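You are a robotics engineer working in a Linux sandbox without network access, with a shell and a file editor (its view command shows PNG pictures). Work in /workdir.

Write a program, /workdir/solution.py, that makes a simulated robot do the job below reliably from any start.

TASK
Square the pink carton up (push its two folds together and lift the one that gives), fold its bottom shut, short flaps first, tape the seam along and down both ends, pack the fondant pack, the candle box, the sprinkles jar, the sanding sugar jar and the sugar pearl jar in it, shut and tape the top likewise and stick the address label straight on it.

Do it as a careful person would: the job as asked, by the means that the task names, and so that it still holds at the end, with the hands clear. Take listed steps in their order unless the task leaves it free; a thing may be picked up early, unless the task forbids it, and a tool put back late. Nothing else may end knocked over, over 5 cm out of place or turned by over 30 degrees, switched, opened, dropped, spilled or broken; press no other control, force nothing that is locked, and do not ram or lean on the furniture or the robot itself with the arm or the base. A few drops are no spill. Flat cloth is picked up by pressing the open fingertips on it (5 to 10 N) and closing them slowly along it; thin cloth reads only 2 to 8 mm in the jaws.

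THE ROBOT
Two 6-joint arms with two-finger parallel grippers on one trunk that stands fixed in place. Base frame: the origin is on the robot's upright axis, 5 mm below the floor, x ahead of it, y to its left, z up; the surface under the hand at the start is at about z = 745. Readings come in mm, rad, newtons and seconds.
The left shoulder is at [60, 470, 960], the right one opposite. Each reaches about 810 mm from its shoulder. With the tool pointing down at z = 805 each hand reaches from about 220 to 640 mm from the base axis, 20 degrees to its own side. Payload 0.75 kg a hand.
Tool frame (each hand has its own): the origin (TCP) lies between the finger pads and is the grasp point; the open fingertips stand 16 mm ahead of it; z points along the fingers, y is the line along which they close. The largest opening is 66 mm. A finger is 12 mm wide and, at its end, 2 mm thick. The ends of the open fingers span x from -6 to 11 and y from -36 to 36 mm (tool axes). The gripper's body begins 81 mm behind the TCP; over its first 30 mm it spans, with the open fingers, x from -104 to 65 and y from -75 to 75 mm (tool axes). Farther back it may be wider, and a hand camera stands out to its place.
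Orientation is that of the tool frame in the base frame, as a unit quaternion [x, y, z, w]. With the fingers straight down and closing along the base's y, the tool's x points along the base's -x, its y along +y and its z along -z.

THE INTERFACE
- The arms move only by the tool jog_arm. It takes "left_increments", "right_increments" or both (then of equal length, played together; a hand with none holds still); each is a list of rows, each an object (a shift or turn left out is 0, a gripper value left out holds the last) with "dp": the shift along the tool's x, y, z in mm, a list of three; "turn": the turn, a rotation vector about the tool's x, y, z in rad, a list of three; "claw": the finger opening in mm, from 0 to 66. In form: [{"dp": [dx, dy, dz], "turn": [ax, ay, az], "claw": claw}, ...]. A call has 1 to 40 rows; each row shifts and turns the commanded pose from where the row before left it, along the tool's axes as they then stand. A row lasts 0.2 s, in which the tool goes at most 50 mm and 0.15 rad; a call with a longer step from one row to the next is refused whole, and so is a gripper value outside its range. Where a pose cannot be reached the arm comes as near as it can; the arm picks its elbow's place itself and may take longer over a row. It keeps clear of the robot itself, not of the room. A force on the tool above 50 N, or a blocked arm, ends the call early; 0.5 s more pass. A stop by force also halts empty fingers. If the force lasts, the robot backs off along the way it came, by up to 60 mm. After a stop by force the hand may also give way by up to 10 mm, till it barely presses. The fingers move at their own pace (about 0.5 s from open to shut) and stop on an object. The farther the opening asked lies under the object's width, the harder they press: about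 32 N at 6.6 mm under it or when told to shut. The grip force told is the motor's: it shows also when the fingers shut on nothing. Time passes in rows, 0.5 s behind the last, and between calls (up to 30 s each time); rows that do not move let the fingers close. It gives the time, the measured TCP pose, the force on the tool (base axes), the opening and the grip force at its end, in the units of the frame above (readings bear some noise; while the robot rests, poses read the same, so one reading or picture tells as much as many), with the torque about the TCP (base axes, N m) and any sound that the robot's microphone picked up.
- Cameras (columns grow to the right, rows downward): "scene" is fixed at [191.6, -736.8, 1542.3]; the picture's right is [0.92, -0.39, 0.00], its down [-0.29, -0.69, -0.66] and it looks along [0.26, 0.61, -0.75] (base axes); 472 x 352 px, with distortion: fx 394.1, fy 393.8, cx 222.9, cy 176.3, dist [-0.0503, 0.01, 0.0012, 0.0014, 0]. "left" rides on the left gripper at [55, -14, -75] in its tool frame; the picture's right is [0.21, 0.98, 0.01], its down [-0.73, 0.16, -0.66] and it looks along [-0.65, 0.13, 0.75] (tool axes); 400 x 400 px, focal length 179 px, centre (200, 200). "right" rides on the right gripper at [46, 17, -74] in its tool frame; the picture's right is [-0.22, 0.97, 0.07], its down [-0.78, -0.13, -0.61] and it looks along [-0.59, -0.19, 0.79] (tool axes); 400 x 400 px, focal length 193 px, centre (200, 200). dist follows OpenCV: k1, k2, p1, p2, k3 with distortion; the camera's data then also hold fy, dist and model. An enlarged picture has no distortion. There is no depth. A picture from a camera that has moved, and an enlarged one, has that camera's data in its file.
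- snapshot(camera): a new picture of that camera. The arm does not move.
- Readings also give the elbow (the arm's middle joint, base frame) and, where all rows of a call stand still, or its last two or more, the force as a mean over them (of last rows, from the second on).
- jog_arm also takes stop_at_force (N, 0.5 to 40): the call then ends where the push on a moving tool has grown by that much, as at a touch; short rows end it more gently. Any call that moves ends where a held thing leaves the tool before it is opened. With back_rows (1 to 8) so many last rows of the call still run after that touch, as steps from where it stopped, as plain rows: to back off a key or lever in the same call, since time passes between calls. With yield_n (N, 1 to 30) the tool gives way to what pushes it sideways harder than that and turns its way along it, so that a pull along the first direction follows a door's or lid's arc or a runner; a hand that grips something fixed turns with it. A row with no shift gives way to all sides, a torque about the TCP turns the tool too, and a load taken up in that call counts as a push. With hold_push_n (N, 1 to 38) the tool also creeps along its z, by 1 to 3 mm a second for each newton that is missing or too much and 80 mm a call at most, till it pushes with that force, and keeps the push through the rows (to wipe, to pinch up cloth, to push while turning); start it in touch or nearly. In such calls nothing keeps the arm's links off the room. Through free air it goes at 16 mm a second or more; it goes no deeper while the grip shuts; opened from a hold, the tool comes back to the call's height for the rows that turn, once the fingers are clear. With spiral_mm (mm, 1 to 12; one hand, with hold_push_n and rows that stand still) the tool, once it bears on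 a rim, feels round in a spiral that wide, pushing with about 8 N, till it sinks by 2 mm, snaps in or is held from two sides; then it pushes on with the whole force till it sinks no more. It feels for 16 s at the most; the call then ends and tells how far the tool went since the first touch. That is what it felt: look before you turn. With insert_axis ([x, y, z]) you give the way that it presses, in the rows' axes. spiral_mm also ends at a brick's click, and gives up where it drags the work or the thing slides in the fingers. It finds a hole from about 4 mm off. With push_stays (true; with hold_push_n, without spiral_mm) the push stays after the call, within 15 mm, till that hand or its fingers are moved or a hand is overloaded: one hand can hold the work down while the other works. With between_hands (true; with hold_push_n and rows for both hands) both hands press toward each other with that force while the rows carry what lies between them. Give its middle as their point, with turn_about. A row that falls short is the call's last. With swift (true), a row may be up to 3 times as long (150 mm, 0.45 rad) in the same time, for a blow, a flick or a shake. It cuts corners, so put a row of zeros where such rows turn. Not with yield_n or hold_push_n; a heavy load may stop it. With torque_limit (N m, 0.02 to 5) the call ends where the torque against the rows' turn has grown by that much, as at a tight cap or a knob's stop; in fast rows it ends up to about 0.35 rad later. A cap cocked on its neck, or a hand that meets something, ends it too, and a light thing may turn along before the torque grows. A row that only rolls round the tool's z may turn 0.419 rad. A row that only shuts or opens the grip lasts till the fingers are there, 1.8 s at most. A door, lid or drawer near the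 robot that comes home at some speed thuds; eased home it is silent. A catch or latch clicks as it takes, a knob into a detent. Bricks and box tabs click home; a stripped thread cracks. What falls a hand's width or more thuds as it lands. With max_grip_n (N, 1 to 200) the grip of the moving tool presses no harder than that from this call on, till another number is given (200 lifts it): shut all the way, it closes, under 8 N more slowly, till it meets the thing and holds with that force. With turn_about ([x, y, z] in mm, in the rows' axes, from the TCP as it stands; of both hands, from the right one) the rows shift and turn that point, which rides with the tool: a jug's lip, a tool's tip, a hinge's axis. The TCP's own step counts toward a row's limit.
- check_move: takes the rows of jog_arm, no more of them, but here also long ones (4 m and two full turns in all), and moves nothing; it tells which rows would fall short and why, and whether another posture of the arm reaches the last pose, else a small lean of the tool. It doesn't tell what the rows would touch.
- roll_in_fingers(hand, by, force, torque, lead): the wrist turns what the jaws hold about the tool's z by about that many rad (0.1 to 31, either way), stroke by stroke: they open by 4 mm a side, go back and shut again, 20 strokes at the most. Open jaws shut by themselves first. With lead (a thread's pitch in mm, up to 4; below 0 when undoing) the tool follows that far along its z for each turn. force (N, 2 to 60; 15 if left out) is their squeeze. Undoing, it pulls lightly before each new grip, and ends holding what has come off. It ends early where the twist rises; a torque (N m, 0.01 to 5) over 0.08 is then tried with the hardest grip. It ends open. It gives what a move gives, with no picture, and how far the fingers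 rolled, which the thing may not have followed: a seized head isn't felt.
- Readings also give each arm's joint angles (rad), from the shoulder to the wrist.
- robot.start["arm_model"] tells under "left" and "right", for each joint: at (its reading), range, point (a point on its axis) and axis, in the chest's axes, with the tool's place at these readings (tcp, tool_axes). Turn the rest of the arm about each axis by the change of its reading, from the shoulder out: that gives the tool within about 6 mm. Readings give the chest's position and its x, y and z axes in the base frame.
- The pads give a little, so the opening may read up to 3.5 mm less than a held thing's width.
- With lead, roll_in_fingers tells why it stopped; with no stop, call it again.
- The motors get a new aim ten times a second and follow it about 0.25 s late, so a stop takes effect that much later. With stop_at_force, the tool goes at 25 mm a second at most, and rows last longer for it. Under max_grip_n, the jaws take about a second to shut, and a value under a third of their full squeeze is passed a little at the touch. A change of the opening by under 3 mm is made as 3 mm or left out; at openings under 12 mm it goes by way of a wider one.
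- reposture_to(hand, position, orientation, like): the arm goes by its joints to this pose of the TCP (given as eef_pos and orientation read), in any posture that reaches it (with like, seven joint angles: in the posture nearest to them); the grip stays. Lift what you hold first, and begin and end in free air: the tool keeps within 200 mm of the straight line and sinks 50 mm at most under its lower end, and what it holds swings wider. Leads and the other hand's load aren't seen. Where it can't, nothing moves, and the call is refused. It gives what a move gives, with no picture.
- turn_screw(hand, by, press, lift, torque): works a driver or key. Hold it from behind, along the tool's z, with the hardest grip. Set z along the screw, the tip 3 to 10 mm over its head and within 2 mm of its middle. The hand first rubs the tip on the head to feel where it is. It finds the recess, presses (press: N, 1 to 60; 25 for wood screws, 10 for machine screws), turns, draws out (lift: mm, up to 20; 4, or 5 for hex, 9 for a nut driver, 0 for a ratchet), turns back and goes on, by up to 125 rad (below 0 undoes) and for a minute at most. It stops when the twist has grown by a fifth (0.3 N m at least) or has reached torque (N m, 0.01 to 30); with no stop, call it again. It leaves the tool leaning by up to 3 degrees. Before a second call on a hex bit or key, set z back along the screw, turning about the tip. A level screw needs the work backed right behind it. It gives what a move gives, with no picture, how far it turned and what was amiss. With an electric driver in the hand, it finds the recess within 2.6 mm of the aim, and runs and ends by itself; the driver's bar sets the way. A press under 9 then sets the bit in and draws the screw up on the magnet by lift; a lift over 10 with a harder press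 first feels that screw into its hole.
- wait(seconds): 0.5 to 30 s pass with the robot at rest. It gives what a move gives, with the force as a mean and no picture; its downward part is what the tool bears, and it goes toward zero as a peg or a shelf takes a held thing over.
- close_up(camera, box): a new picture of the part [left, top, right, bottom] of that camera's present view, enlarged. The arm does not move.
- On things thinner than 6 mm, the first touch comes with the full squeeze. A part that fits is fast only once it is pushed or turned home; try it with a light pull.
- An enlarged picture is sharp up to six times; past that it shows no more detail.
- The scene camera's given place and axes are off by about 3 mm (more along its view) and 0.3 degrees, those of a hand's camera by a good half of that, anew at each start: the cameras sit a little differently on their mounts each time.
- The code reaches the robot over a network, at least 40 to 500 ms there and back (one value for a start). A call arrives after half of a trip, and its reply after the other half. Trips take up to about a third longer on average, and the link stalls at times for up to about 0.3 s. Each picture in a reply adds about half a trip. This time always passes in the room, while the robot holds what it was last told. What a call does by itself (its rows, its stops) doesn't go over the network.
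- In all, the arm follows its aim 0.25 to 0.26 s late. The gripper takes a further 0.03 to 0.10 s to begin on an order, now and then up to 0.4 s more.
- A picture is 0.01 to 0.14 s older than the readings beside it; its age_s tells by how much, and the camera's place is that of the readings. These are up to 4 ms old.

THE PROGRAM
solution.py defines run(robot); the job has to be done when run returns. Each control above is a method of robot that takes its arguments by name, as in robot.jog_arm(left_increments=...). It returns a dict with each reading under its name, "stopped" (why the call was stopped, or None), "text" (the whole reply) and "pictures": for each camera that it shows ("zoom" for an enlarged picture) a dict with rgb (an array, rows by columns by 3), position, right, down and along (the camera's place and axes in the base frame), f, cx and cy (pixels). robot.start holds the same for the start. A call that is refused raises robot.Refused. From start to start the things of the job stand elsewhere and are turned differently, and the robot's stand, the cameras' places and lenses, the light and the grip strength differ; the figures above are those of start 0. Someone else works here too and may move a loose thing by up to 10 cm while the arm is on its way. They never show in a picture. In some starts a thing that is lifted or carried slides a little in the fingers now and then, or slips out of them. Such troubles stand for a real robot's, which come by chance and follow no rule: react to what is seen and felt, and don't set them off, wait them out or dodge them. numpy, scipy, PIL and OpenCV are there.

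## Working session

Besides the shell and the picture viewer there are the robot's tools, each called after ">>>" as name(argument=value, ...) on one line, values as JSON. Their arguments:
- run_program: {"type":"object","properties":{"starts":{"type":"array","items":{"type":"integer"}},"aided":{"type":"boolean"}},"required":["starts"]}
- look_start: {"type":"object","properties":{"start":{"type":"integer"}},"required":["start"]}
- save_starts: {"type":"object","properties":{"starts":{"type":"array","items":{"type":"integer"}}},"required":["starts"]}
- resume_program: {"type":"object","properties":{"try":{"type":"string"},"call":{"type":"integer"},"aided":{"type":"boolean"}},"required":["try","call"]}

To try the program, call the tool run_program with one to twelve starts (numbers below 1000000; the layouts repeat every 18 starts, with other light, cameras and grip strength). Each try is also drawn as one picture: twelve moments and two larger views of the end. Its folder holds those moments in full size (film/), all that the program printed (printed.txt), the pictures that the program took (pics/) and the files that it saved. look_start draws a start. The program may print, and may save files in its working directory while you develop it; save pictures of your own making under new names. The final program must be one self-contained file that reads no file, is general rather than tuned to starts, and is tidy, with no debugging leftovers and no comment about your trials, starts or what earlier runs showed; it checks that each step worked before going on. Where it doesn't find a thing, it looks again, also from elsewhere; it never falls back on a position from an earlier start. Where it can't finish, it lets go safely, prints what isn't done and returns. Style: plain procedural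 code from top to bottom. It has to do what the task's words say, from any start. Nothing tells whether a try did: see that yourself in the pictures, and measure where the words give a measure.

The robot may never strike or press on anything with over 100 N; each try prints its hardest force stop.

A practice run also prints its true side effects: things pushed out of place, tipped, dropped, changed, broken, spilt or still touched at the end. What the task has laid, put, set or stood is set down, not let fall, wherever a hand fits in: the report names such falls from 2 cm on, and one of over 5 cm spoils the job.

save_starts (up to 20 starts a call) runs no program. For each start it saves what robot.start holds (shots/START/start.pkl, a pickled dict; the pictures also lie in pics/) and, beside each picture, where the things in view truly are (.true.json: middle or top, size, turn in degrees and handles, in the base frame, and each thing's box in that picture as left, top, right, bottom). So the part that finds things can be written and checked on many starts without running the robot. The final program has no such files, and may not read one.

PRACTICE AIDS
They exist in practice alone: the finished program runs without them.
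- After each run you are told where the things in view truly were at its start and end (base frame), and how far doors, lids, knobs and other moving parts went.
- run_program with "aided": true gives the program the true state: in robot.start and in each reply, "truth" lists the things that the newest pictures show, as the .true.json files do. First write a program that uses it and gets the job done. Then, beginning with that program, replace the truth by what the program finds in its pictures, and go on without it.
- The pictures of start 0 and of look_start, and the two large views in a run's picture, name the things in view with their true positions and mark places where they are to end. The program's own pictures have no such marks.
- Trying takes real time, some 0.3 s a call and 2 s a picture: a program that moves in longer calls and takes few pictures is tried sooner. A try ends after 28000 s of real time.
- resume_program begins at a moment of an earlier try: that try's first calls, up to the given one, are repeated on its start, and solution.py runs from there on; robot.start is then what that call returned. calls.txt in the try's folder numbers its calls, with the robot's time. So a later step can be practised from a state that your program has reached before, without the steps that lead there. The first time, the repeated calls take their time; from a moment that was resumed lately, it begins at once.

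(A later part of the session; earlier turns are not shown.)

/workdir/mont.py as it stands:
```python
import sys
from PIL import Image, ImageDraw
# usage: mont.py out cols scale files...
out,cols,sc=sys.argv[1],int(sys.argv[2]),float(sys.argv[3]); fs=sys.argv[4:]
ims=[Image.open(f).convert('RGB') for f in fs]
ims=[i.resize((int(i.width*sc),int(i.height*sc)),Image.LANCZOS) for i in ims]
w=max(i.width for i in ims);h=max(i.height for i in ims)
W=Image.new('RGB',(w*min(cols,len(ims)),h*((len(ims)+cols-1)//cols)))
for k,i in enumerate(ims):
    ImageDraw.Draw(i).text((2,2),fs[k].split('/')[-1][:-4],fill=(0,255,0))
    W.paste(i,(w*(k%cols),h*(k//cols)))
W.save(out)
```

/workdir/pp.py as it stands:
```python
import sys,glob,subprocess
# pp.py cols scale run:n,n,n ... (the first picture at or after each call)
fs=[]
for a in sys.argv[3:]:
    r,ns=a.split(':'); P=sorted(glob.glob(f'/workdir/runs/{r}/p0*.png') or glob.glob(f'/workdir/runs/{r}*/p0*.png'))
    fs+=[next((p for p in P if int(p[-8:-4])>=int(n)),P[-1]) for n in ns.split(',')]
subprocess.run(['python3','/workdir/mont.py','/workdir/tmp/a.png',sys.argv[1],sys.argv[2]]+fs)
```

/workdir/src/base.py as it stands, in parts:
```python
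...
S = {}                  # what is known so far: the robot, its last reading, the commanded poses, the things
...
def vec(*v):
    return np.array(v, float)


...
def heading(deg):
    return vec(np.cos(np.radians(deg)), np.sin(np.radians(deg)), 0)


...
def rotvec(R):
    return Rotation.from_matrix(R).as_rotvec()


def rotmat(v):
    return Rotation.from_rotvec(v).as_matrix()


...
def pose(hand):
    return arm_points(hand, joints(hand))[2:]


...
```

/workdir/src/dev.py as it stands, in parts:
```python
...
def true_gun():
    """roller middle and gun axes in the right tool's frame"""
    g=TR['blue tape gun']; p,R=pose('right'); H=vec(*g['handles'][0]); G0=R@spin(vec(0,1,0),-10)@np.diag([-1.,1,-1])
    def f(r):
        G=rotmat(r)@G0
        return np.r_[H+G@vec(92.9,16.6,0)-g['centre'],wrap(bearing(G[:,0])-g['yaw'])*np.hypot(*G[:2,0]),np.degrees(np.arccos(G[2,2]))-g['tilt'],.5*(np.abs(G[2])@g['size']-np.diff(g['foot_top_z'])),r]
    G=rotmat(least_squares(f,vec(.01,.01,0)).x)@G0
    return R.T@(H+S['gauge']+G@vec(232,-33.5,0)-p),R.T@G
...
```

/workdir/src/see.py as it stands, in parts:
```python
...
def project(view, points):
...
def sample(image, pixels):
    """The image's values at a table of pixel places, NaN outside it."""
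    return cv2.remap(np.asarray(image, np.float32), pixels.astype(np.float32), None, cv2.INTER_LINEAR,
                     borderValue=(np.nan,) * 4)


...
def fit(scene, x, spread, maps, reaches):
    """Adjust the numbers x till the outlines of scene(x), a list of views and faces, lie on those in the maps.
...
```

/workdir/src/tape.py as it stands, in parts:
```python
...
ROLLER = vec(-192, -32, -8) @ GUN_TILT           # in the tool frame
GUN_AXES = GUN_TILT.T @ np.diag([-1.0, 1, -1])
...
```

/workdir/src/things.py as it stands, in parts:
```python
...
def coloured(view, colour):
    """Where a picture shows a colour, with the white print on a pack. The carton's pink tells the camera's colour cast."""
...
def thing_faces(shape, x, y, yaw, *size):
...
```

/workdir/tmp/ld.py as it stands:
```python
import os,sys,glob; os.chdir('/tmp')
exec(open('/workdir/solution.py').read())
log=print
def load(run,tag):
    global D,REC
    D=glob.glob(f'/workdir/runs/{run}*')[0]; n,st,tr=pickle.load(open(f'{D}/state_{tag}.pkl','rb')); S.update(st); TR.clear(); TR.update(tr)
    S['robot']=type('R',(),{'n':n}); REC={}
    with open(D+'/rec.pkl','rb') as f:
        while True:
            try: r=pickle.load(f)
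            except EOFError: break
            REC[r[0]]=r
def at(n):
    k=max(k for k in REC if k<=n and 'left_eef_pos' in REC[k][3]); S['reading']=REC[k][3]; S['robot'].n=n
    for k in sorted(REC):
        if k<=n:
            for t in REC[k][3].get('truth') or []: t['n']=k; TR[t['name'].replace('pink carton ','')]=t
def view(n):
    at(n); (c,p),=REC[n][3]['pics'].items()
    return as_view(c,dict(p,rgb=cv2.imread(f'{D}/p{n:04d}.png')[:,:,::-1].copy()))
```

View /workdir/tmp/a.png

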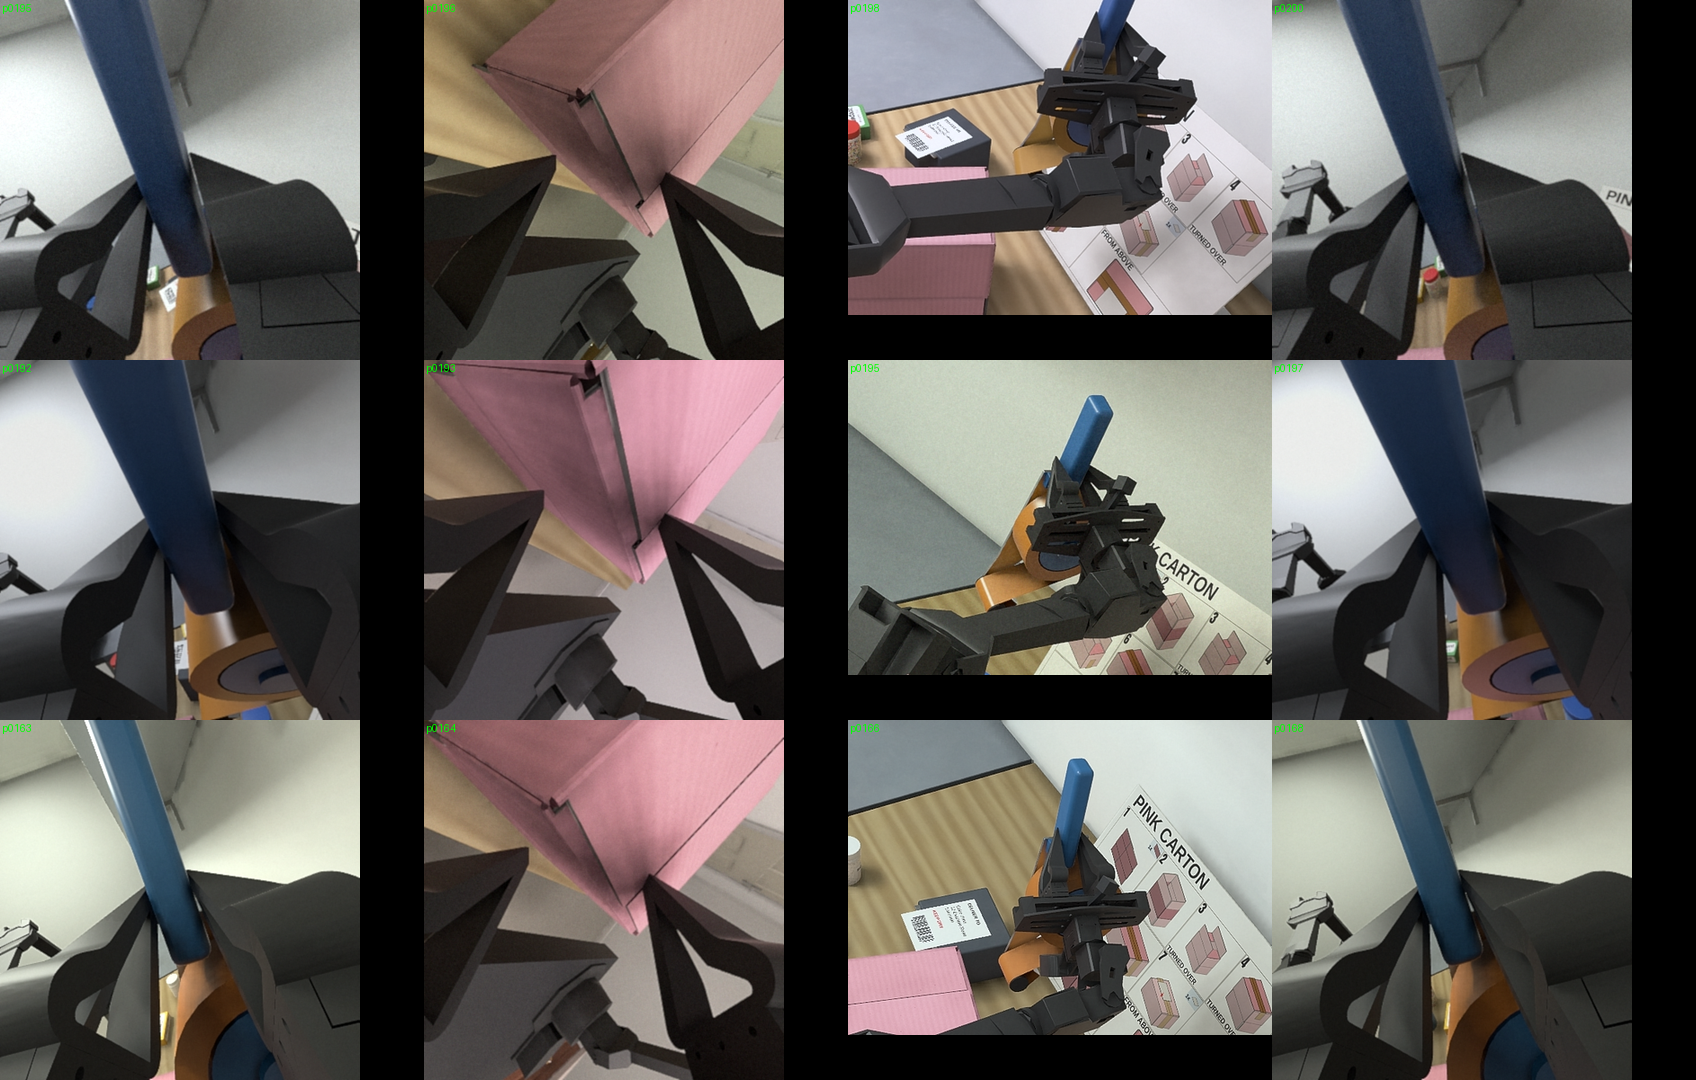

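```bash
cd /workdir && for d in runs/11[68]_*; do if grep -q swing $d/log.txt; then echo $d; grep -E "swing|seen gun| gun t=|in hand|slid|slip" $d/log.txt | awk '/in hand/{if(!s)print; s=1; next} /swing/{s=0} {print}' | grep -v " slid t" | cut -c1-190; fi; done
```

```text
runs/116_start0
slide 40.0 29.0 [[471.0, -252.0, -100.0], [428.0, -266.0, -90.0], [385.0, -280.0, -79.0]]
slide 40.0 29.0 [[471.0, -252.0, -100.0], [428.0, -266.0, -90.0], [385.0, -280.0, -79.0]]
slide 47.0 18.0 [[391.0, -275.0, -85.0], [388.0, -328.0, -82.0], [385.0, -280.0, -79.0]]
slide 49.0 29.0 [[387.0, -278.0, -77.0], [386.0, -279.0, -78.0], [385.0, -280.0, -79.0]]
swing 126.8260905345208 [  0. 150. -60.]
[192] seen gun [ 427. -684.   42.] err [-0.1  1.5 -2.8] sc 0.67 [0.3 0.2] [109   9]
[194] gun t=363.2 | r p[ 458 -654  770] e[-2  0 -1] F[0 0 6] M[3 3 0] w21.8
Mz -0.07 moved [-1.  1.]   roller [145.    0.3 -32.5] in hand [-1. -2.  4.] [ -2.4 -20.9  -0. ] lean -7.4 skew -2.4 cant 1.6
swing 126.66635644469807 [  0. 150. -60.]
[579] seen gun [ 422. -669.   39.] err [-2.5 -1.9  0.7] sc 0.68 [0.2 0.1] [156  79]
swing 123.25721478956729 [  0. 150. -60.]
[582] seen gun [ 423. -668.   39.] err [-1.6 -0.8  0.7] sc 0.72 [0.2 0.1] [166  81]
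[584] gun t=1099.7 | r p[ 457 -639  770] e[-1  0  0] F[1 0 5] M[-2 -1  0] w21.8
Mz -0.00 moved [-0.  1.]   roller [141.4   1.6 -28.6] in hand [ 1. -3.  3.] [  0.7 -20.6   0.7] lean -8.1 skew 1.8 cant 0.8
runs/116_start1
slide 11.0 8.0 [[432.0, -258.0, -87.0], [409.0, -259.0, -91.0], [385.0, -260.0, -95.0]]
slide 11.0 8.0 [[432.0, -258.0, -87.0], [409.0, -259.0, -91.0], [385.0, -260.0, -95.0]]
slide 21.0 8.0 [[381.0, -257.0, -96.0], [383.0, -259.0, -96.0], [385.0, -260.0, -95.0]]
swing 151.3117818193635 [ 50.   0. -15.]
[183] seen gun [ 467. -516.  -56.] err [ 1.5 -0.9 -0.9] sc 0.76 [0.1 0.1] [108 174]
[185] gun t=330.4 | r p[ 491 -549  760] e[-1  3  2] F[-6  3  8] M[1 4 2] w21.8
Mz -0.02 moved [-0.  0.]   roller [140.2  -1.8 -28.8] in hand [ 3. -3.  2.] [  0.4 -21.5   1. ] lean -8.7 skew 0.9 cant 1.8
runs/116_start3
slide 31.0 18.0 [[424.0, -239.0, -60.0], [415.0, -300.0, -69.0], [405.0, -260.0, -79.0]]
slide 31.0 18.0 [[424.0, -239.0, -60.0], [415.0, -300.0, -69.0], [405.0, -260.0, -79.0]]
slide 54.0 18.0 [[425.0, -247.0, -78.0], [415.0, -254.0, -79.0], [405.0, -260.0, -79.0]]
slide 54.0 18.0 [[410.0, -256.0, -79.0], [408.0, -258.0, -79.0], [405.0, -260.0, -79.0]]
swing 82.88463715989107 [  0. 150. -75.]
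[199] seen gun [ 449. -683.   57.] err [-0.9 -2.7  0.7] sc 0.62 [0.2 0.1] [165  31]
[201] gun t=336.9 | r p[ 477 -645  762] e[4 0 3] F[-11   3   6] M[2 0 1] w21.7
Mz -0.13 moved [-1. -1.]   roller [142.7   1.8 -31.6] in hand [ 1. -3.  6.] [ -0.1 -20.3  -0.2] lean -7.0 skew -0.6 cant 0.7
runs/116_start4
slide -16.0 7.0 [[430.0, -255.0, -79.0], [407.0, -217.0, -79.0], [385.0, -180.0, -79.0]]
slide -16.0 7.0 [[430.0, -255.0, -79.0], [407.0, -217.0, -79.0], [385.0, -180.0, -79.0]]
slide 14.0 7.0 [[385.0, -170.0, -79.0], [385.0, -175.0, -79.0], [385.0, -180.0, -79.0]]
swing 134.19709501758706 [  0. 150. -45.]
[187] seen gun [ 415. -577.   34.] err [-0.6 -0.2  0.6] sc 0.71 [0.1 0.1] [160 118]
[189] gun t=383.1 | r p[ 451 -553  767] e[-1 -1  0] F[1 0 6] M[0 0 2] w21.7
Mz -0.11 moved [ 1. -0.]   roller [144.1  -2.1 -34.3] in hand [-1.  2.  1.] [ -0.2 -20.1   0.1] lean -7.6 skew -0.3 cant 0.5
swing 133.6512186206507 [  0. 150. -45.]
[561] seen gun [ 421. -560.   30.] err [-0.6 -0.2  0.2] sc 0.78 [0.1 0.1] [155 116]
swing 130.64587771524904 [ 50. 150. -60.]
[564] seen gun [ 421. -560.   30.] err [-0.5  0.1  0. ] sc 0.78 [0.1 0.1] [162 154]
[566] gun t=1166.5 | r p[ 458 -537  768] e[-1  0  1] F[2 0 4] M[1 0 1] w21.7
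Mz -0.11 moved [ 1. -0.]   roller [145.3   0.6 -32.1] in hand [-0.  0.  1.] [  1.2 -20.1   0.5] lean -7.7 skew 1.4 cant 0.3
runs/116_start5
slide 2.0 23.0 [[469.0, -317.0, -129.0], [387.0, -318.0, -104.0], [405.0, -320.0, -79.0]]
slide 2.0 23.0 [[469.0, -317.0, -129.0], [387.0, -318.0, -104.0], [405.0, -320.0, -79.0]]
slide 50.0 19.0 [[412.0, -311.0, -84.0], [409.0, -315.0, -81.0], [405.0, -320.0, -79.0]]
swing 144.05726582456663 [ 50.   0. -15.]
[195] seen gun [ 368. -600.  -18.] err [-0.7  0.   0.5] sc 0.73 [0.1 0.1] [160 130]
[197] gun t=386.8 | r p[ 411 -613  761] e[1 1 0] F[ 4 -3  6] M[ 2  2 -1] w21.9
Mz -0.09 moved [-0.  0.]   roller [145.3  -1.3 -34.5] in hand [ 0. -1.  2.] [ -0.9 -19.9   0.1] lean -7.1 skew -1.0 cant 0.5
runs/118_start11
slide 30.0 23.0 [[410.0, -297.0, -74.0], [397.0, -289.0, -77.0], [385.0, -280.0, -79.0]]
slide 30.0 23.0 [[410.0, -297.0, -74.0], [397.0, -289.0, -77.0], [385.0, -280.0, -79.0]]
slide 49.0 23.0 [[387.0, -277.0, -78.0], [386.0, -278.0, -78.0], [385.0, -280.0, -79.0]]
swing 146.64173582352427 [ 50.   0. -15.]
[184] seen gun [ 373. -612.  -22.] err [-1.8 -1.   1.4] sc 0.76 [0.1 0.2] [140 171]
[186] gun t=324.3 | r p[ 416 -628  757] e[ 2  1 -1] F[-6  2  6] M[ 1 -2 -1] w22.3
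Mz -0.11 moved [ 0. -1.]   roller [141.4  63.  -26.1] in hand [-17.  -5.  67.] [-1.1 -0.1  0.5] lean -7.9 skew -4.5 cant -18.9
runs/118_start12
slide -2.0 24.0 [[488.0, -198.0, 12.0], [436.0, -189.0, -38.0], [385.0, -280.0, -87.0]]
slide -2.0 24.0 [[488.0, -198.0, 12.0], [436.0, -189.0, -38.0], [385.0, -280.0, -87.0]]
slide 51.0 24.0 [[386.0, -291.0, -85.0], [386.0, -285.0, -86.0], [385.0, -280.0, -87.0]]
swing 136.17561751242636 [100.  50. -30.]
[155] seen gun [ 507. -525.  -21.] err [-1.7  2.   0.6] sc 0.74 [0.2 0.2] [173 170]
[157] gun t=259.2 | r p[ 548 -542  766] e[-1 -1  2] F[0 0 9] M[-3  3  1] w21.6
Mz -0.09 moved [-0. -0.]   roller [145.6 -15.5 -34.4] in hand [  4.  -1. -12.] [  1.6 -28.   -0. ] lean -6.6 skew 3.0 cant 7.6
runs/118_start3
slide 31.0 18.0 [[424.0, -239.0, -60.0], [415.0, -300.0, -69.0], [405.0, -260.0, -79.0]]
slide 31.0 18.0 [[424.0, -239.0, -60.0], [415.0, -300.0, -69.0], [405.0, -260.0, -79.0]]
slide 54.0 18.0 [[413.0, -262.0, -77.0], [409.0, -261.0, -78.0], [405.0, -260.0, -79.0]]
swing 82.47888286206499 [  0. 150. -75.]
[186] seen gun [ 450. -678.   49.] err [ 0.2  2.4 -6.9] sc 0.60 [0.3 0.3] [85  0]
[188] gun t=324.5 | r p[ 474 -642  760] e[-5  1  1] F[0 0 7] M[ 0 -1  2] w22.4
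Mz -0.11 moved [-0. -0.]   roller [136.5  31.9 -40.4] in hand [-19.  -6.  33.] [  0.5 -11.2   0.9] lean -8.5 skew -1.2 cant -8.3
```

```bash
cd /workdir && cat > tmp/g1.py <<'E'
exec(open('/workdir/tmp/ld.py').read())
ims=[]
for run,ns in (('119',(195,)),('120',(192,)),('121',(163,))):
    for n in ns:
        load(run,'g0'); at(n+3); P,G=true_gun(); v=view(n); p,R=pose('right')
        F=thing_faces('gun',0,0,0,128,20,43.5)-(232,-33.5,S['table']+29)
        W=p+(P+F@G.T)@R.T
        im=cv2.resize(v['rgb'],None,fx=1.5,fy=1.5,interpolation=cv2.INTER_CUBIC)
        im=np.uint8(255*(im/255.)**0.6)
        for ring in project(v,W): cv2.polylines(im,[((ring+.5)*1.5-.5).round().astype(np.int32)],True,(0,255,0),1)
        m=cv2.resize(np.uint8(coloured(v,'blue')*255),None,fx=1.5,fy=1.5)
        ims.append(np.vstack([im,np.dstack([m]*3)]))
        print(run,v['mount'][0],S['mount']['right'],v['f'])
cv2.imwrite('/workdir/tmp/a.png',np.hstack(ims)[:,:,::-1])
E
python3 tmp/g1.py
```

```text
119 [ 52.   20.3 -73.1] [-0.6  0.4  0.1  0.   0.  -0. ] 198.8
120 [ 48.    7.1 -71.1] [-1.8 -1.8  2.4  0.  -0.   0. ] 207.2
121 [ 47.3  12.7 -71.4] [ 0.6 -0.5  1.2 -0.   0.   0. ] 179.9
```

View /workdir/tmp/a.png

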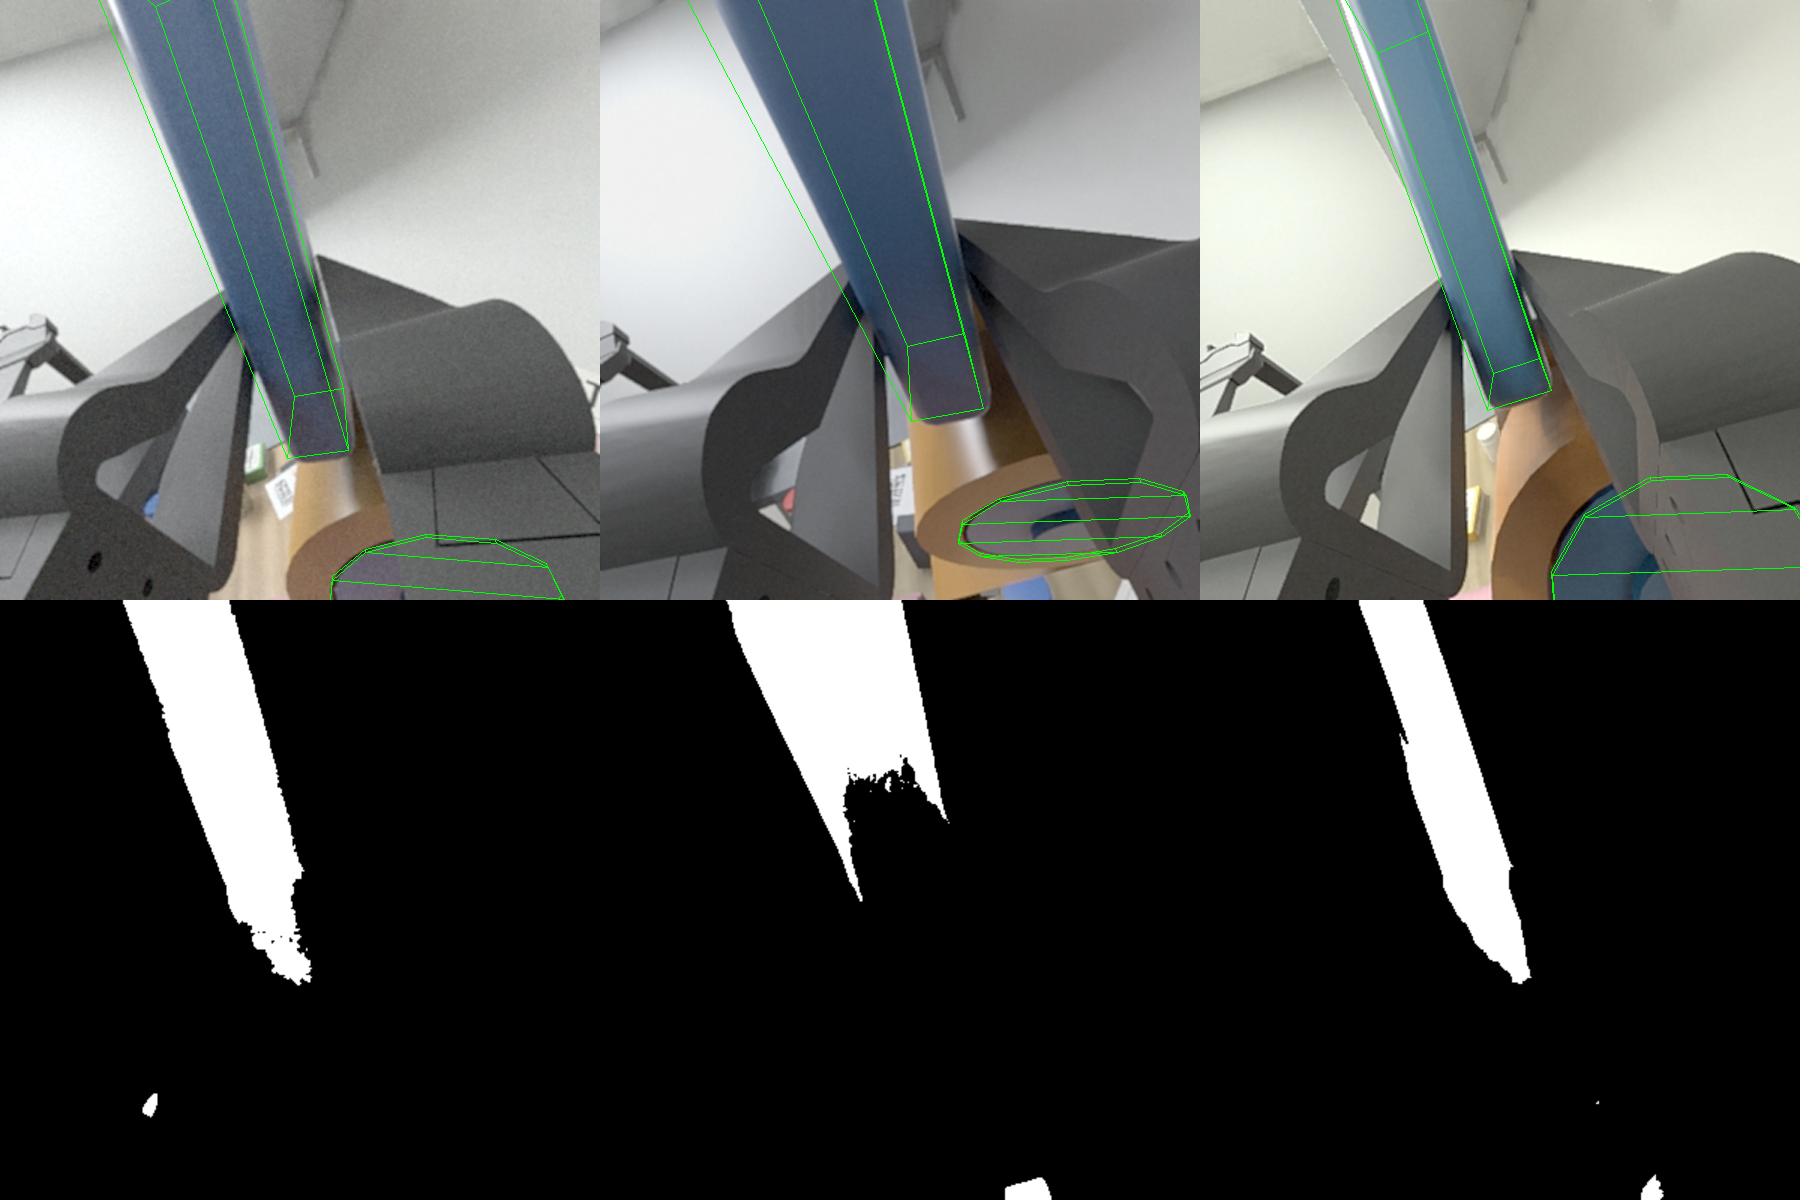

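```bash
cd /workdir && python3 pp.py 3 1.1 119:201 120:198 121:169 119:203 120:200 121:171; tail -12 solution.py
```

```text
    dev_from(robot,'118_start','pre'); box=carton_box()
    for k,pl in enumerate(((160,60,-5),(60,50,0))):
        travel(right=gun_at(box,*pl),speed=80)
        for c in ('right','left','scene'): v=snap(c)
        enlarged(v,pose('right')[0]-60*UP,190); P,G=true_gun(); log(S['robot'].n,P-ROLLER,np.degrees(rotvec(G@np.diag([-1.,1,-1])))); mark(f'g{k}')

_run=run
def run(robot):
    import traceback
    try: _run(robot)
    except Exception as e:
        log('EXC',repr(e)[:300],[(f.name,f.lineno) for f in traceback.extract_tb(e.__traceback__)][1:],traceback.extract_tb(e.__traceback__)[1].line[:80])
```

View /workdir/tmp/a.png

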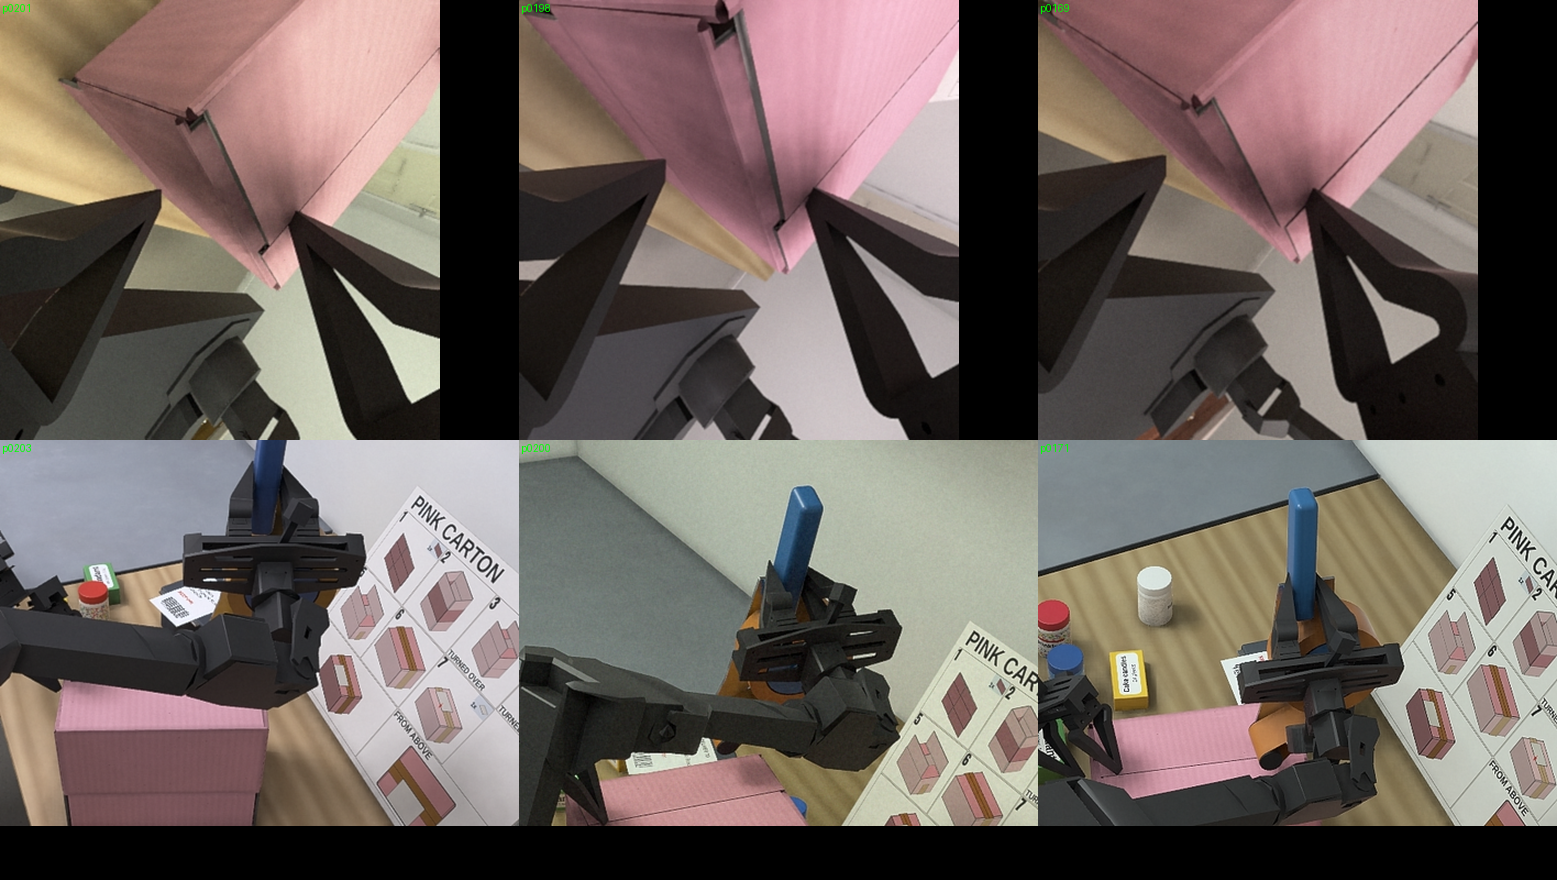

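```bash
cd /workdir && cat > tmp/g2.py <<'E'
exec(open('/workdir/tmp/ld.py').read())
def prism_faces(ring, foot, top):
    low, high = np.insert(ring, 2, foot, 1), np.insert(ring, 2, top, 1)
    return np.array([(low[i - 1], low[i], high[i], high[i - 1]) for i in range(len(ring))]
                    + [(high[i], high[i + 1], high[-i - 2], high[-i - 1]) for i in range(len(ring) // 2 - 1)])
SQ=vec((1, 1), (-1, 1), (-1, -1), (1, -1)) / 2; CI=0.502*np.array([heading(d)[:2] for d in range(0,360,15)])
ims=[]
import sys
LEN,HUB,ROLL=[float(a) for a in sys.argv[1:4]]
for run,ns in (('119',(195,200)),('120',(192,197)),('121',(163,168))):
    for n in ns:
        load(run,'g0'); at(n+3); P,G=true_gun(); v=view(n); p,R=pose('right')
        red,blue=np.moveaxis(v['tint']-S['pink']['right']+(0.32,0.06),-1,0)
        orange=np.float32((red>0.35)&(red-blue>0.75))
        handle=np.concatenate([prism_faces(SQ*(32,19.8)+(x,0),-11,11) for x in (-44,-12,20,LEN-16)])
        hub=prism_faces(CI*HUB+(132,27),25,25.5); roll=prism_faces(CI*ROLL+(132,27),-25,25)
        def held(x):
            Q=rotmat(np.radians(x[3:])); return Q@ROLLER+x[:3],Q@GUN_AXES
        def scene(x):
            P,G=held(x)
            return [(v,p+(P+(F-(232,-33.5,0))@G.T)@R.T) for F in (handle,np.concatenate([handle,hub]),roll)]
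        maps=[np.float32(blue-red>0.25),1-orange,orange]
        res=[fit(scene,vec(0,0,0,0,t,0),(8,2,6,2,8,1.5),maps,(14,9,5,3,2)) for t in (-14,0,14)]
        x,d,ag=max(res,key=lambda r:r[2].sum()); P1,G1=held(x)
        print(run,n,'err',P1-P,np.degrees(rotvec(G1@G.T)),'x',x,'doubt',d,[r[2] for r in res])
        if n==ns[0]:
            fit(scene,x,(8,2,6,2,8,1.5),maps,(3,))
            im=cv2.resize(v['rgb'],None,fx=1.5,fy=1.5,interpolation=cv2.INTER_CUBIC); im=np.uint8(255*(im/255.)**0.6)
            for (f,a,_),ms in zip(*S['edges']):
                for q,e in zip(a,ms): cv2.circle(im,tuple(((q+.5)*1.5-.5).round().astype(int).tolist()),2,(0,255,0) if abs(e)<1.5 else (255,0,0),-1)
            ims.append(im)
cv2.imwrite('/workdir/tmp/a.png',np.hstack(ims)[:,:,::-1])
E
python3 tmp/g2.py 68 75 108
```

```text
119 195 err [15.5  1.7 -0.2] [7.3 1.8 1.5] x [-0.7 -2.2  2.4  7.4 10.1  2.3] doubt [0.1 0.1 0.2 0.3 0.2 0.1] [array([58, 12,  0]), array([70, 21,  0]), array([119,  35,   3])]
119 200 err [ 19.    2.2 -14.5] [ 5.2 -2.8  1.1] x [-1.8 -2.4  1.1  4.5  5.8  1.3] doubt [0.2 0.1 0.4 0.7 0.4 0.4] [array([77,  7,  0]), array([83,  8,  0]), array([61,  9,  0])]
120 192 err [ 2.7  1.9 -9.4] [ 1.1 -1.   0.2] x [-0.1 -0.7 -2.8 -1.6 18.8 -0.2] doubt [0.2 0.1 0.1 0.3 0.1 0.1] [array([33, 17,  8]), array([40, 37,  8]), array([58, 73, 27])]
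120 197 err [ 0.7  0.9 -6.2] [4.8 0.1 0.1] x [-1.5 -2.6 -2.3  3.3 19.8  0.9] doubt [0.2 0.1 0.1 0.4 0.1 0.1] [array([37, 16,  9]), array([51, 21,  9]), array([50, 87, 35])]
121 163 err [-4.9 -3.4 11.7] [-2.1  4.4  0.4] x [-5.8 -0.7 10.4 -0.2 -3.6  0.7] doubt [0.3 0.1 0.2 0.2 0.3 0.1] [array([168,   0,   5]), array([168,  46,  28]), array([153,  40,  28])]
121 168 err [-3.5 -3.5  8.2] [-1.7  3.4  0.5] x [-5.8 -1.3 10.  -0.  -4.5  0.6] doubt [0.3 0.1 0.2 0.2 0.3 0.1] [array([155,   0,  35]), array([184,  32,  35]), array([106,  82,  10])]
```

View /workdir/tmp/a.png

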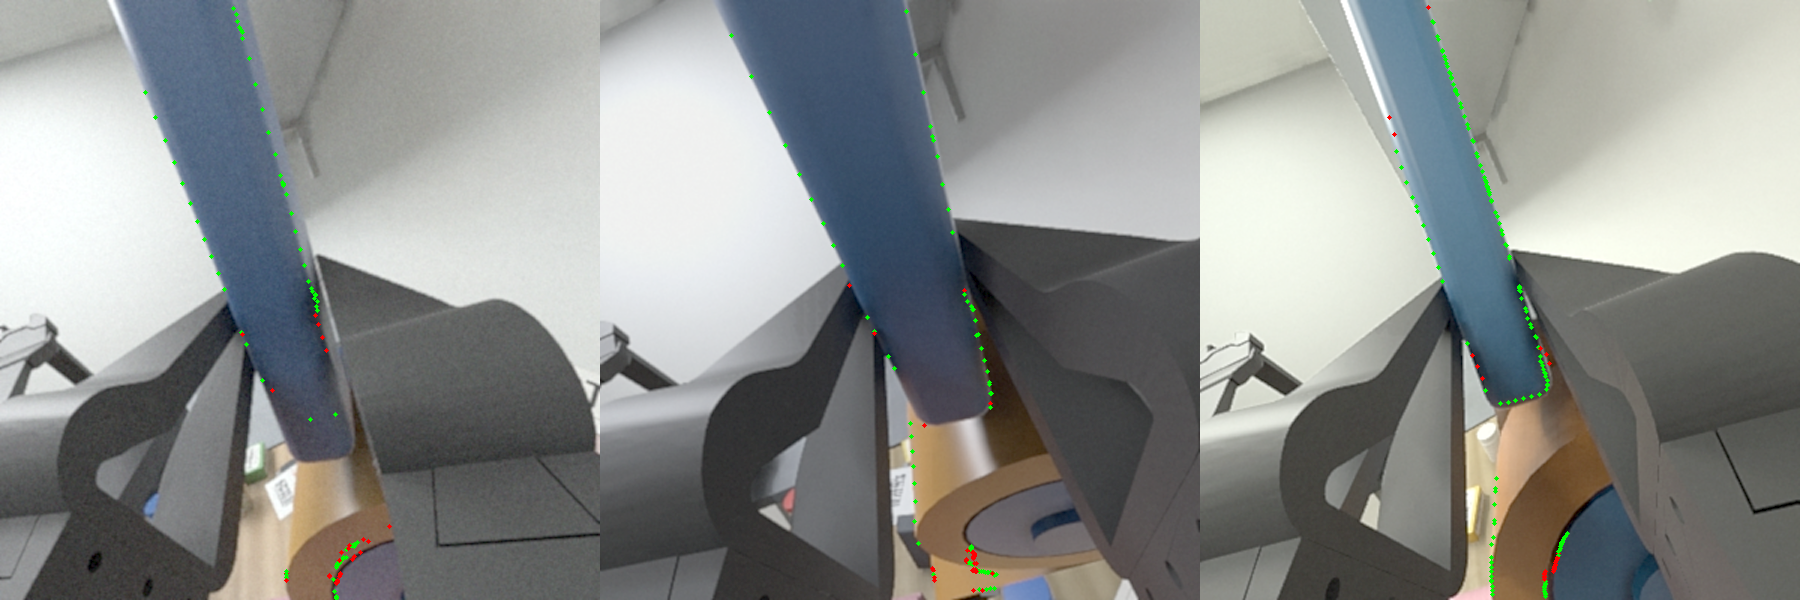

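```bash
cd /workdir && cat > tmp/g3.py <<'E'
exec(open('/workdir/tmp/ld.py').read())
import sys,time
LEN,HUB,ROLL,WID,FROM=[float(a) for a in sys.argv[1:6]]
def gun_edges():
    """points on edges, and the way to the warmer side"""
    E=[((x,s*WID,11),(0,s,0)) for x in np.linspace(FROM,45,10) for s in (1,-1)]+[((LEN,y,11),(1,0,0)) for y in np.linspace(-6,6,8)]
    for d in range(170,340,8):
        h=heading(d); E+=[((132,27,25)+HUB/2*h,h)]
    E+=[((132,27,z)+ROLL/2*heading(255),(0,1,0)) for z in np.linspace(-10,25,8)]
    return np.array([[p,np.add(p,n)] for p,n in E])-(232,-33.5,0)
ims=[]
for run,ns in (('119',(195,200)),('120',(192,197)),('121',(163,168))):
    for n in ns:
        load(run,'g0'); at(n+3); P,G=true_gun(); v=view(n); p,R=pose('right'); t0=time.time()
        warm=v['tint'][...,0]-v['tint'][...,1]
        E=(ROLLER+gun_edges()@GUN_AXES.T).reshape(-1,3); rng=np.random.default_rng(0); spread=vec(8,1.5,5,1.5,10,1)
        best=rng.normal(size=(3000,6))
        for step in (12,9,7,5,4,3,3,2.5,2.5,2.5):
            trials=best[rng.integers(len(best),size=3000)]+0.5*rng.multivariate_normal(np.zeros(6),np.cov(best.T),3000)
            X=trials*spread; pts=E@rotmat(np.radians(X[:,3:])).transpose(0,2,1)+X[:,None,:3]
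            px=project(v,p+pts@R.T); a=px[:,::2]; nn=px[:,1::2]-a; nn*=step/np.linalg.norm(nn,axis=2,keepdims=True)
            w=cv2.GaussianBlur(warm,(0,0),step/2.5)
            sc=np.nansum(np.tanh((sample(w,a+nn)-sample(w,a-nn))/0.6),1)-0.15*(trials**2).sum(1)
            best=trials[np.argsort(sc)[-100:]]
        x=best.mean(0)*spread; Q=rotmat(np.radians(x[3:])); P1,G1=Q@ROLLER+x[:3],Q@GUN_AXES
        print(run,n,'err',P1-P,np.degrees(rotvec(G1@G.T)),'x',x,'sd',best.std(0)*spread,round(sc.max(),1),round(time.time()-t0,1))
        if n==ns[0]:
            im=cv2.resize(v['rgb'],None,fx=1.5,fy=1.5,interpolation=cv2.INTER_CUBIC); im=np.uint8(255*(im/255.)**0.6)
            for q in a[sc.argmax()]: cv2.circle(im,tuple(((q+.5)*1.5-.5).round().astype(int).tolist()),2,(0,255,0),-1)
            for q in project(v,p+(P+gun_edges()[:,0]@G.T)@R.T): cv2.circle(im,tuple(((q+.5)*1.5-.5).round().astype(int).tolist()),1,(255,0,0),-1)
            ims.append(im[:,100:450])
cv2.imwrite('/workdir/tmp/a.png',np.hstack(ims)[:,:,::-1])
E
python3 tmp/g3.py 68 75 108 9.9 -15
```

```text
119 195 err [-6.5 -3.3 13.4] [-0.4  4.9  1.5] x [-20.8  -1.2   1.4  -0.3  13.2   1.7] sd [0.2 0.1 0.1 0.1 0.1 0. ] 26.2 0.3
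119 200 err [-6.  -3.3 12.1] [0.6 4.7 1.7] x [-21.6  -1.5   0.8  -0.1  13.3   1.7] sd [0.2 0.1 0.1 0.2 0.1 0.1] 26.4 0.2
120 192 err [-6.3 -2.6  4.1] [3.3 2.  1.1] x [-9.3 -2.2  1.7  0.4 21.8  1.2] sd [0.1 0.  0.1 0.1 0.  0. ] 29.6 0.2
120 197 err [-6.8 -3.1  6.9] [2.7 2.8 1.1] x [-9.4 -2.9  0.9  1.1 22.4  1.5] sd [0.2 0.1 0.1 0.2 0.1 0. ] 26.5 0.2
121 163 err [-13.2  -1.   30.8] [-1.2 10.8  0.4] x [-5.6 -0.2 10.2  0.7  2.8  0.5] sd [0.1 0.1 0.1 0.1 0.1 0.1] 27.8 0.2
121 168 err [-12.8  -3.   27.2] [-0.7  9.8  1. ] x [-6.7 -1.2 10.3  1.1  1.9  0.9] sd [0.1 0.  0.  0.1 0.  0. ] 31.7 0.2/workdir/tmp/g3.py:21: RuntimeWarning: divide by zero encountered in divide
  px=project(v,p+pts@R.T); a=px[:,::2]; nn=px[:,1::2]-a; nn*=step/np.linalg.norm(nn,axis=2,keepdims=True)
/workdir/tmp/g3.py:21: RuntimeWarning: invalid value encountered in multiply
  px=project(v,p+pts@R.T); a=px[:,::2]; nn=px[:,1::2]-a; nn*=step/np.linalg.norm(nn,axis=2,keepdims=True)
```

View /workdir/tmp/a.png

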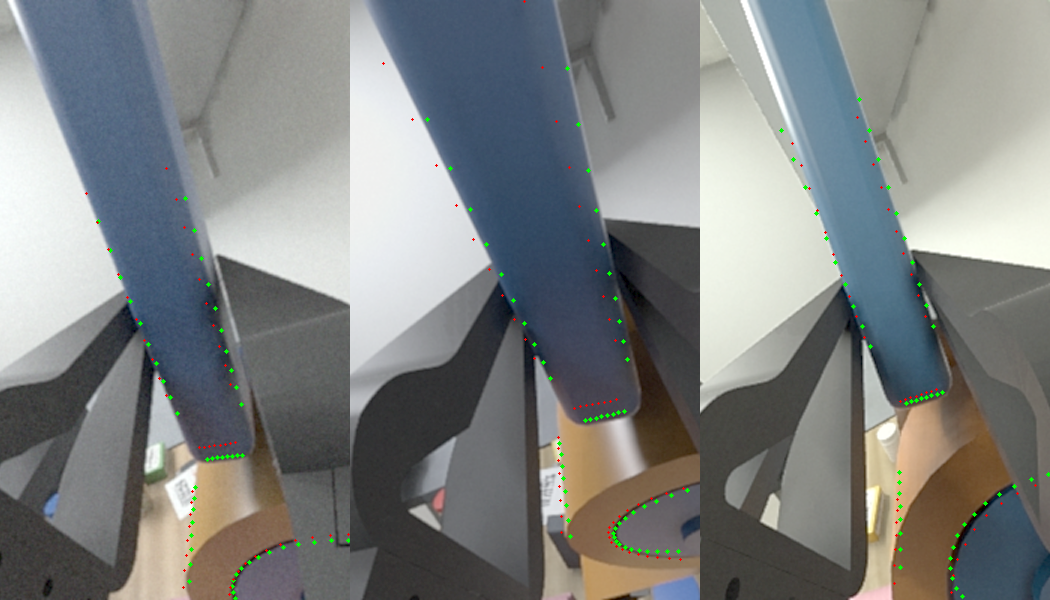

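```bash
cd /workdir && for a in "73 75 108 9.9 -50" "73 73 106 9.9 -50" "73 73 106 10.5 -50" "75 73 106 10.5 -15"; do echo $a; python3 -W ignore tmp/g3.py $a | cut -c1-90; done
```

```text
73 75 108 9.9 -50
119 195 err [-1.8 -0.4 10.1] [-0.4  3.8  0.8] x [-16.3  -0.6   1.9  -0.3  12.    0.9] sd [
119 200 err [-0.3 -0.7  9. ] [0.3 3.7 1.1] x [-16.1  -0.6   0.8  -0.4  12.2   1. ] sd [0.1
120 192 err [-0.5 -0.1  0.9] [2.5 1.1 0.5] x [-3.1 -1.6  1.  -0.3 21.   0.4] sd [0.1 0.  0
120 197 err [-1.1 -0.3  3.1] [1.8 1.6 0.5] x [-3.3 -2.1  0.4  0.3 21.2  0.7] sd [0.  0.  0
121 163 err [ 1.9 -0.3  2.9] [-0.8  0.3  0. ] x [-5.2 -0.8 14.4  1.  -7.7  0.3] sd [0.1 0.
121 168 err [-2.8 -0.3 10.5] [-1.2  3.  -0.2] x [-5.2 -1.  13.8  0.5 -4.9 -0.1] sd [0.1 0.
73 73 106 9.9 -50
119 195 err [-1.1 -2.   9.8] [-0.9  3.5  1.1] x [-16.   -0.9   2.1  -0.8  11.8   1.2] sd [
119 200 err [-0.1 -2.3  8.7] [0.2 3.5 1.5] x [-16.1  -1.    1.   -0.5  12.1   1.4] sd [0.1
120 192 err [-0.3 -1.9  1.1] [2.6 1.2 1. ] x [-3.3 -1.9  1.1 -0.3 21.   0.9] sd [0.1 0.  0
120 197 err [-0.9 -2.3  3.5] [1.9 1.7 0.9] x [-3.4 -2.5  0.4  0.3 21.4  1.2] sd [0.1 0.  0
121 163 err [ 1.1 -1.8  5. ] [-1.   0.9  0.3] x [-5.3 -1.1 14.8  0.9 -7.1  0.6] sd [0.2 0.
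121 168 err [-2.7 -2.2 10.4] [-1.4  2.8  0.2] x [-5.7 -1.4 14.2  0.3 -5.1  0.3] sd [0.1 0.
73 73 106 10.5 -50
119 195 err [-3.6 -2.2  8.9] [-1.4  2.6  0.8] x [-18.9  -1.4   3.8  -1.3  10.9   0.9] sd [
119 200 err [-3.2 -2.6  7.8] [-0.5  2.5  1.2] x [-19.8  -1.7   3.   -1.2  11.1   1.1] sd [
120 192 err [-3.4 -2.3  0.5] [2.4 0.3 1. ] x [-6.5 -2.2  3.3 -0.5 20.1  0.9] sd [0.  0.  0
120 197 err [-3.8 -2.5  2.6] [1.7 0.8 0.9] x [-6.4 -2.7  2.5  0.1 20.5  1.2] sd [0.  0.  0
121 163 err [ 2.  -1.9  2.5] [-0.8 -0.1  0.4] x [-6.1 -1.5 15.3  1.1 -8.1  0.6] sd [0.1 0.
121 168 err [-3.2 -1.9 11.2] [-1.6  3.  -0. ] x [-5.8 -1.4 14.4  0.1 -4.9  0.1] sd [0.1 0.
75 73 106 10.5 -15
119 195 err [0.7 0.  7.9] [-1.3  2.6  0.4] x [-14.4  -0.8   3.1  -1.1  10.9   0.5] sd [0.3
119 200 err [ 0.2 -1.1  7. ] [-0.1  2.5  1. ] x [-16.3  -1.3   2.4  -0.8  11.1   0.9] sd [
120 192 err [-1.1 -1.4 -0.2] [2.3 0.3 0.8] x [-4.  -1.9  2.7 -0.6 20.1  0.7] sd [0.1 0.  0
120 197 err [-1.7 -1.5  1.9] [1.4 0.7 0.7] x [-4.2 -2.4  2.1 -0.1 20.3  0.9] sd [0.  0.  0
121 163 err [ 1.7  0.1 10.2] [-0.7  3.1 -0. ] x [-1.  -0.8 13.7  1.2 -4.9  0.2] sd [0.2 0.
121 168 err [-1.1 -0.9 13.2] [-2.2  3.9 -0.5] x [-2.1 -0.8 13.5 -0.6 -4.1 -0.3] sd [0.2 0.
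```

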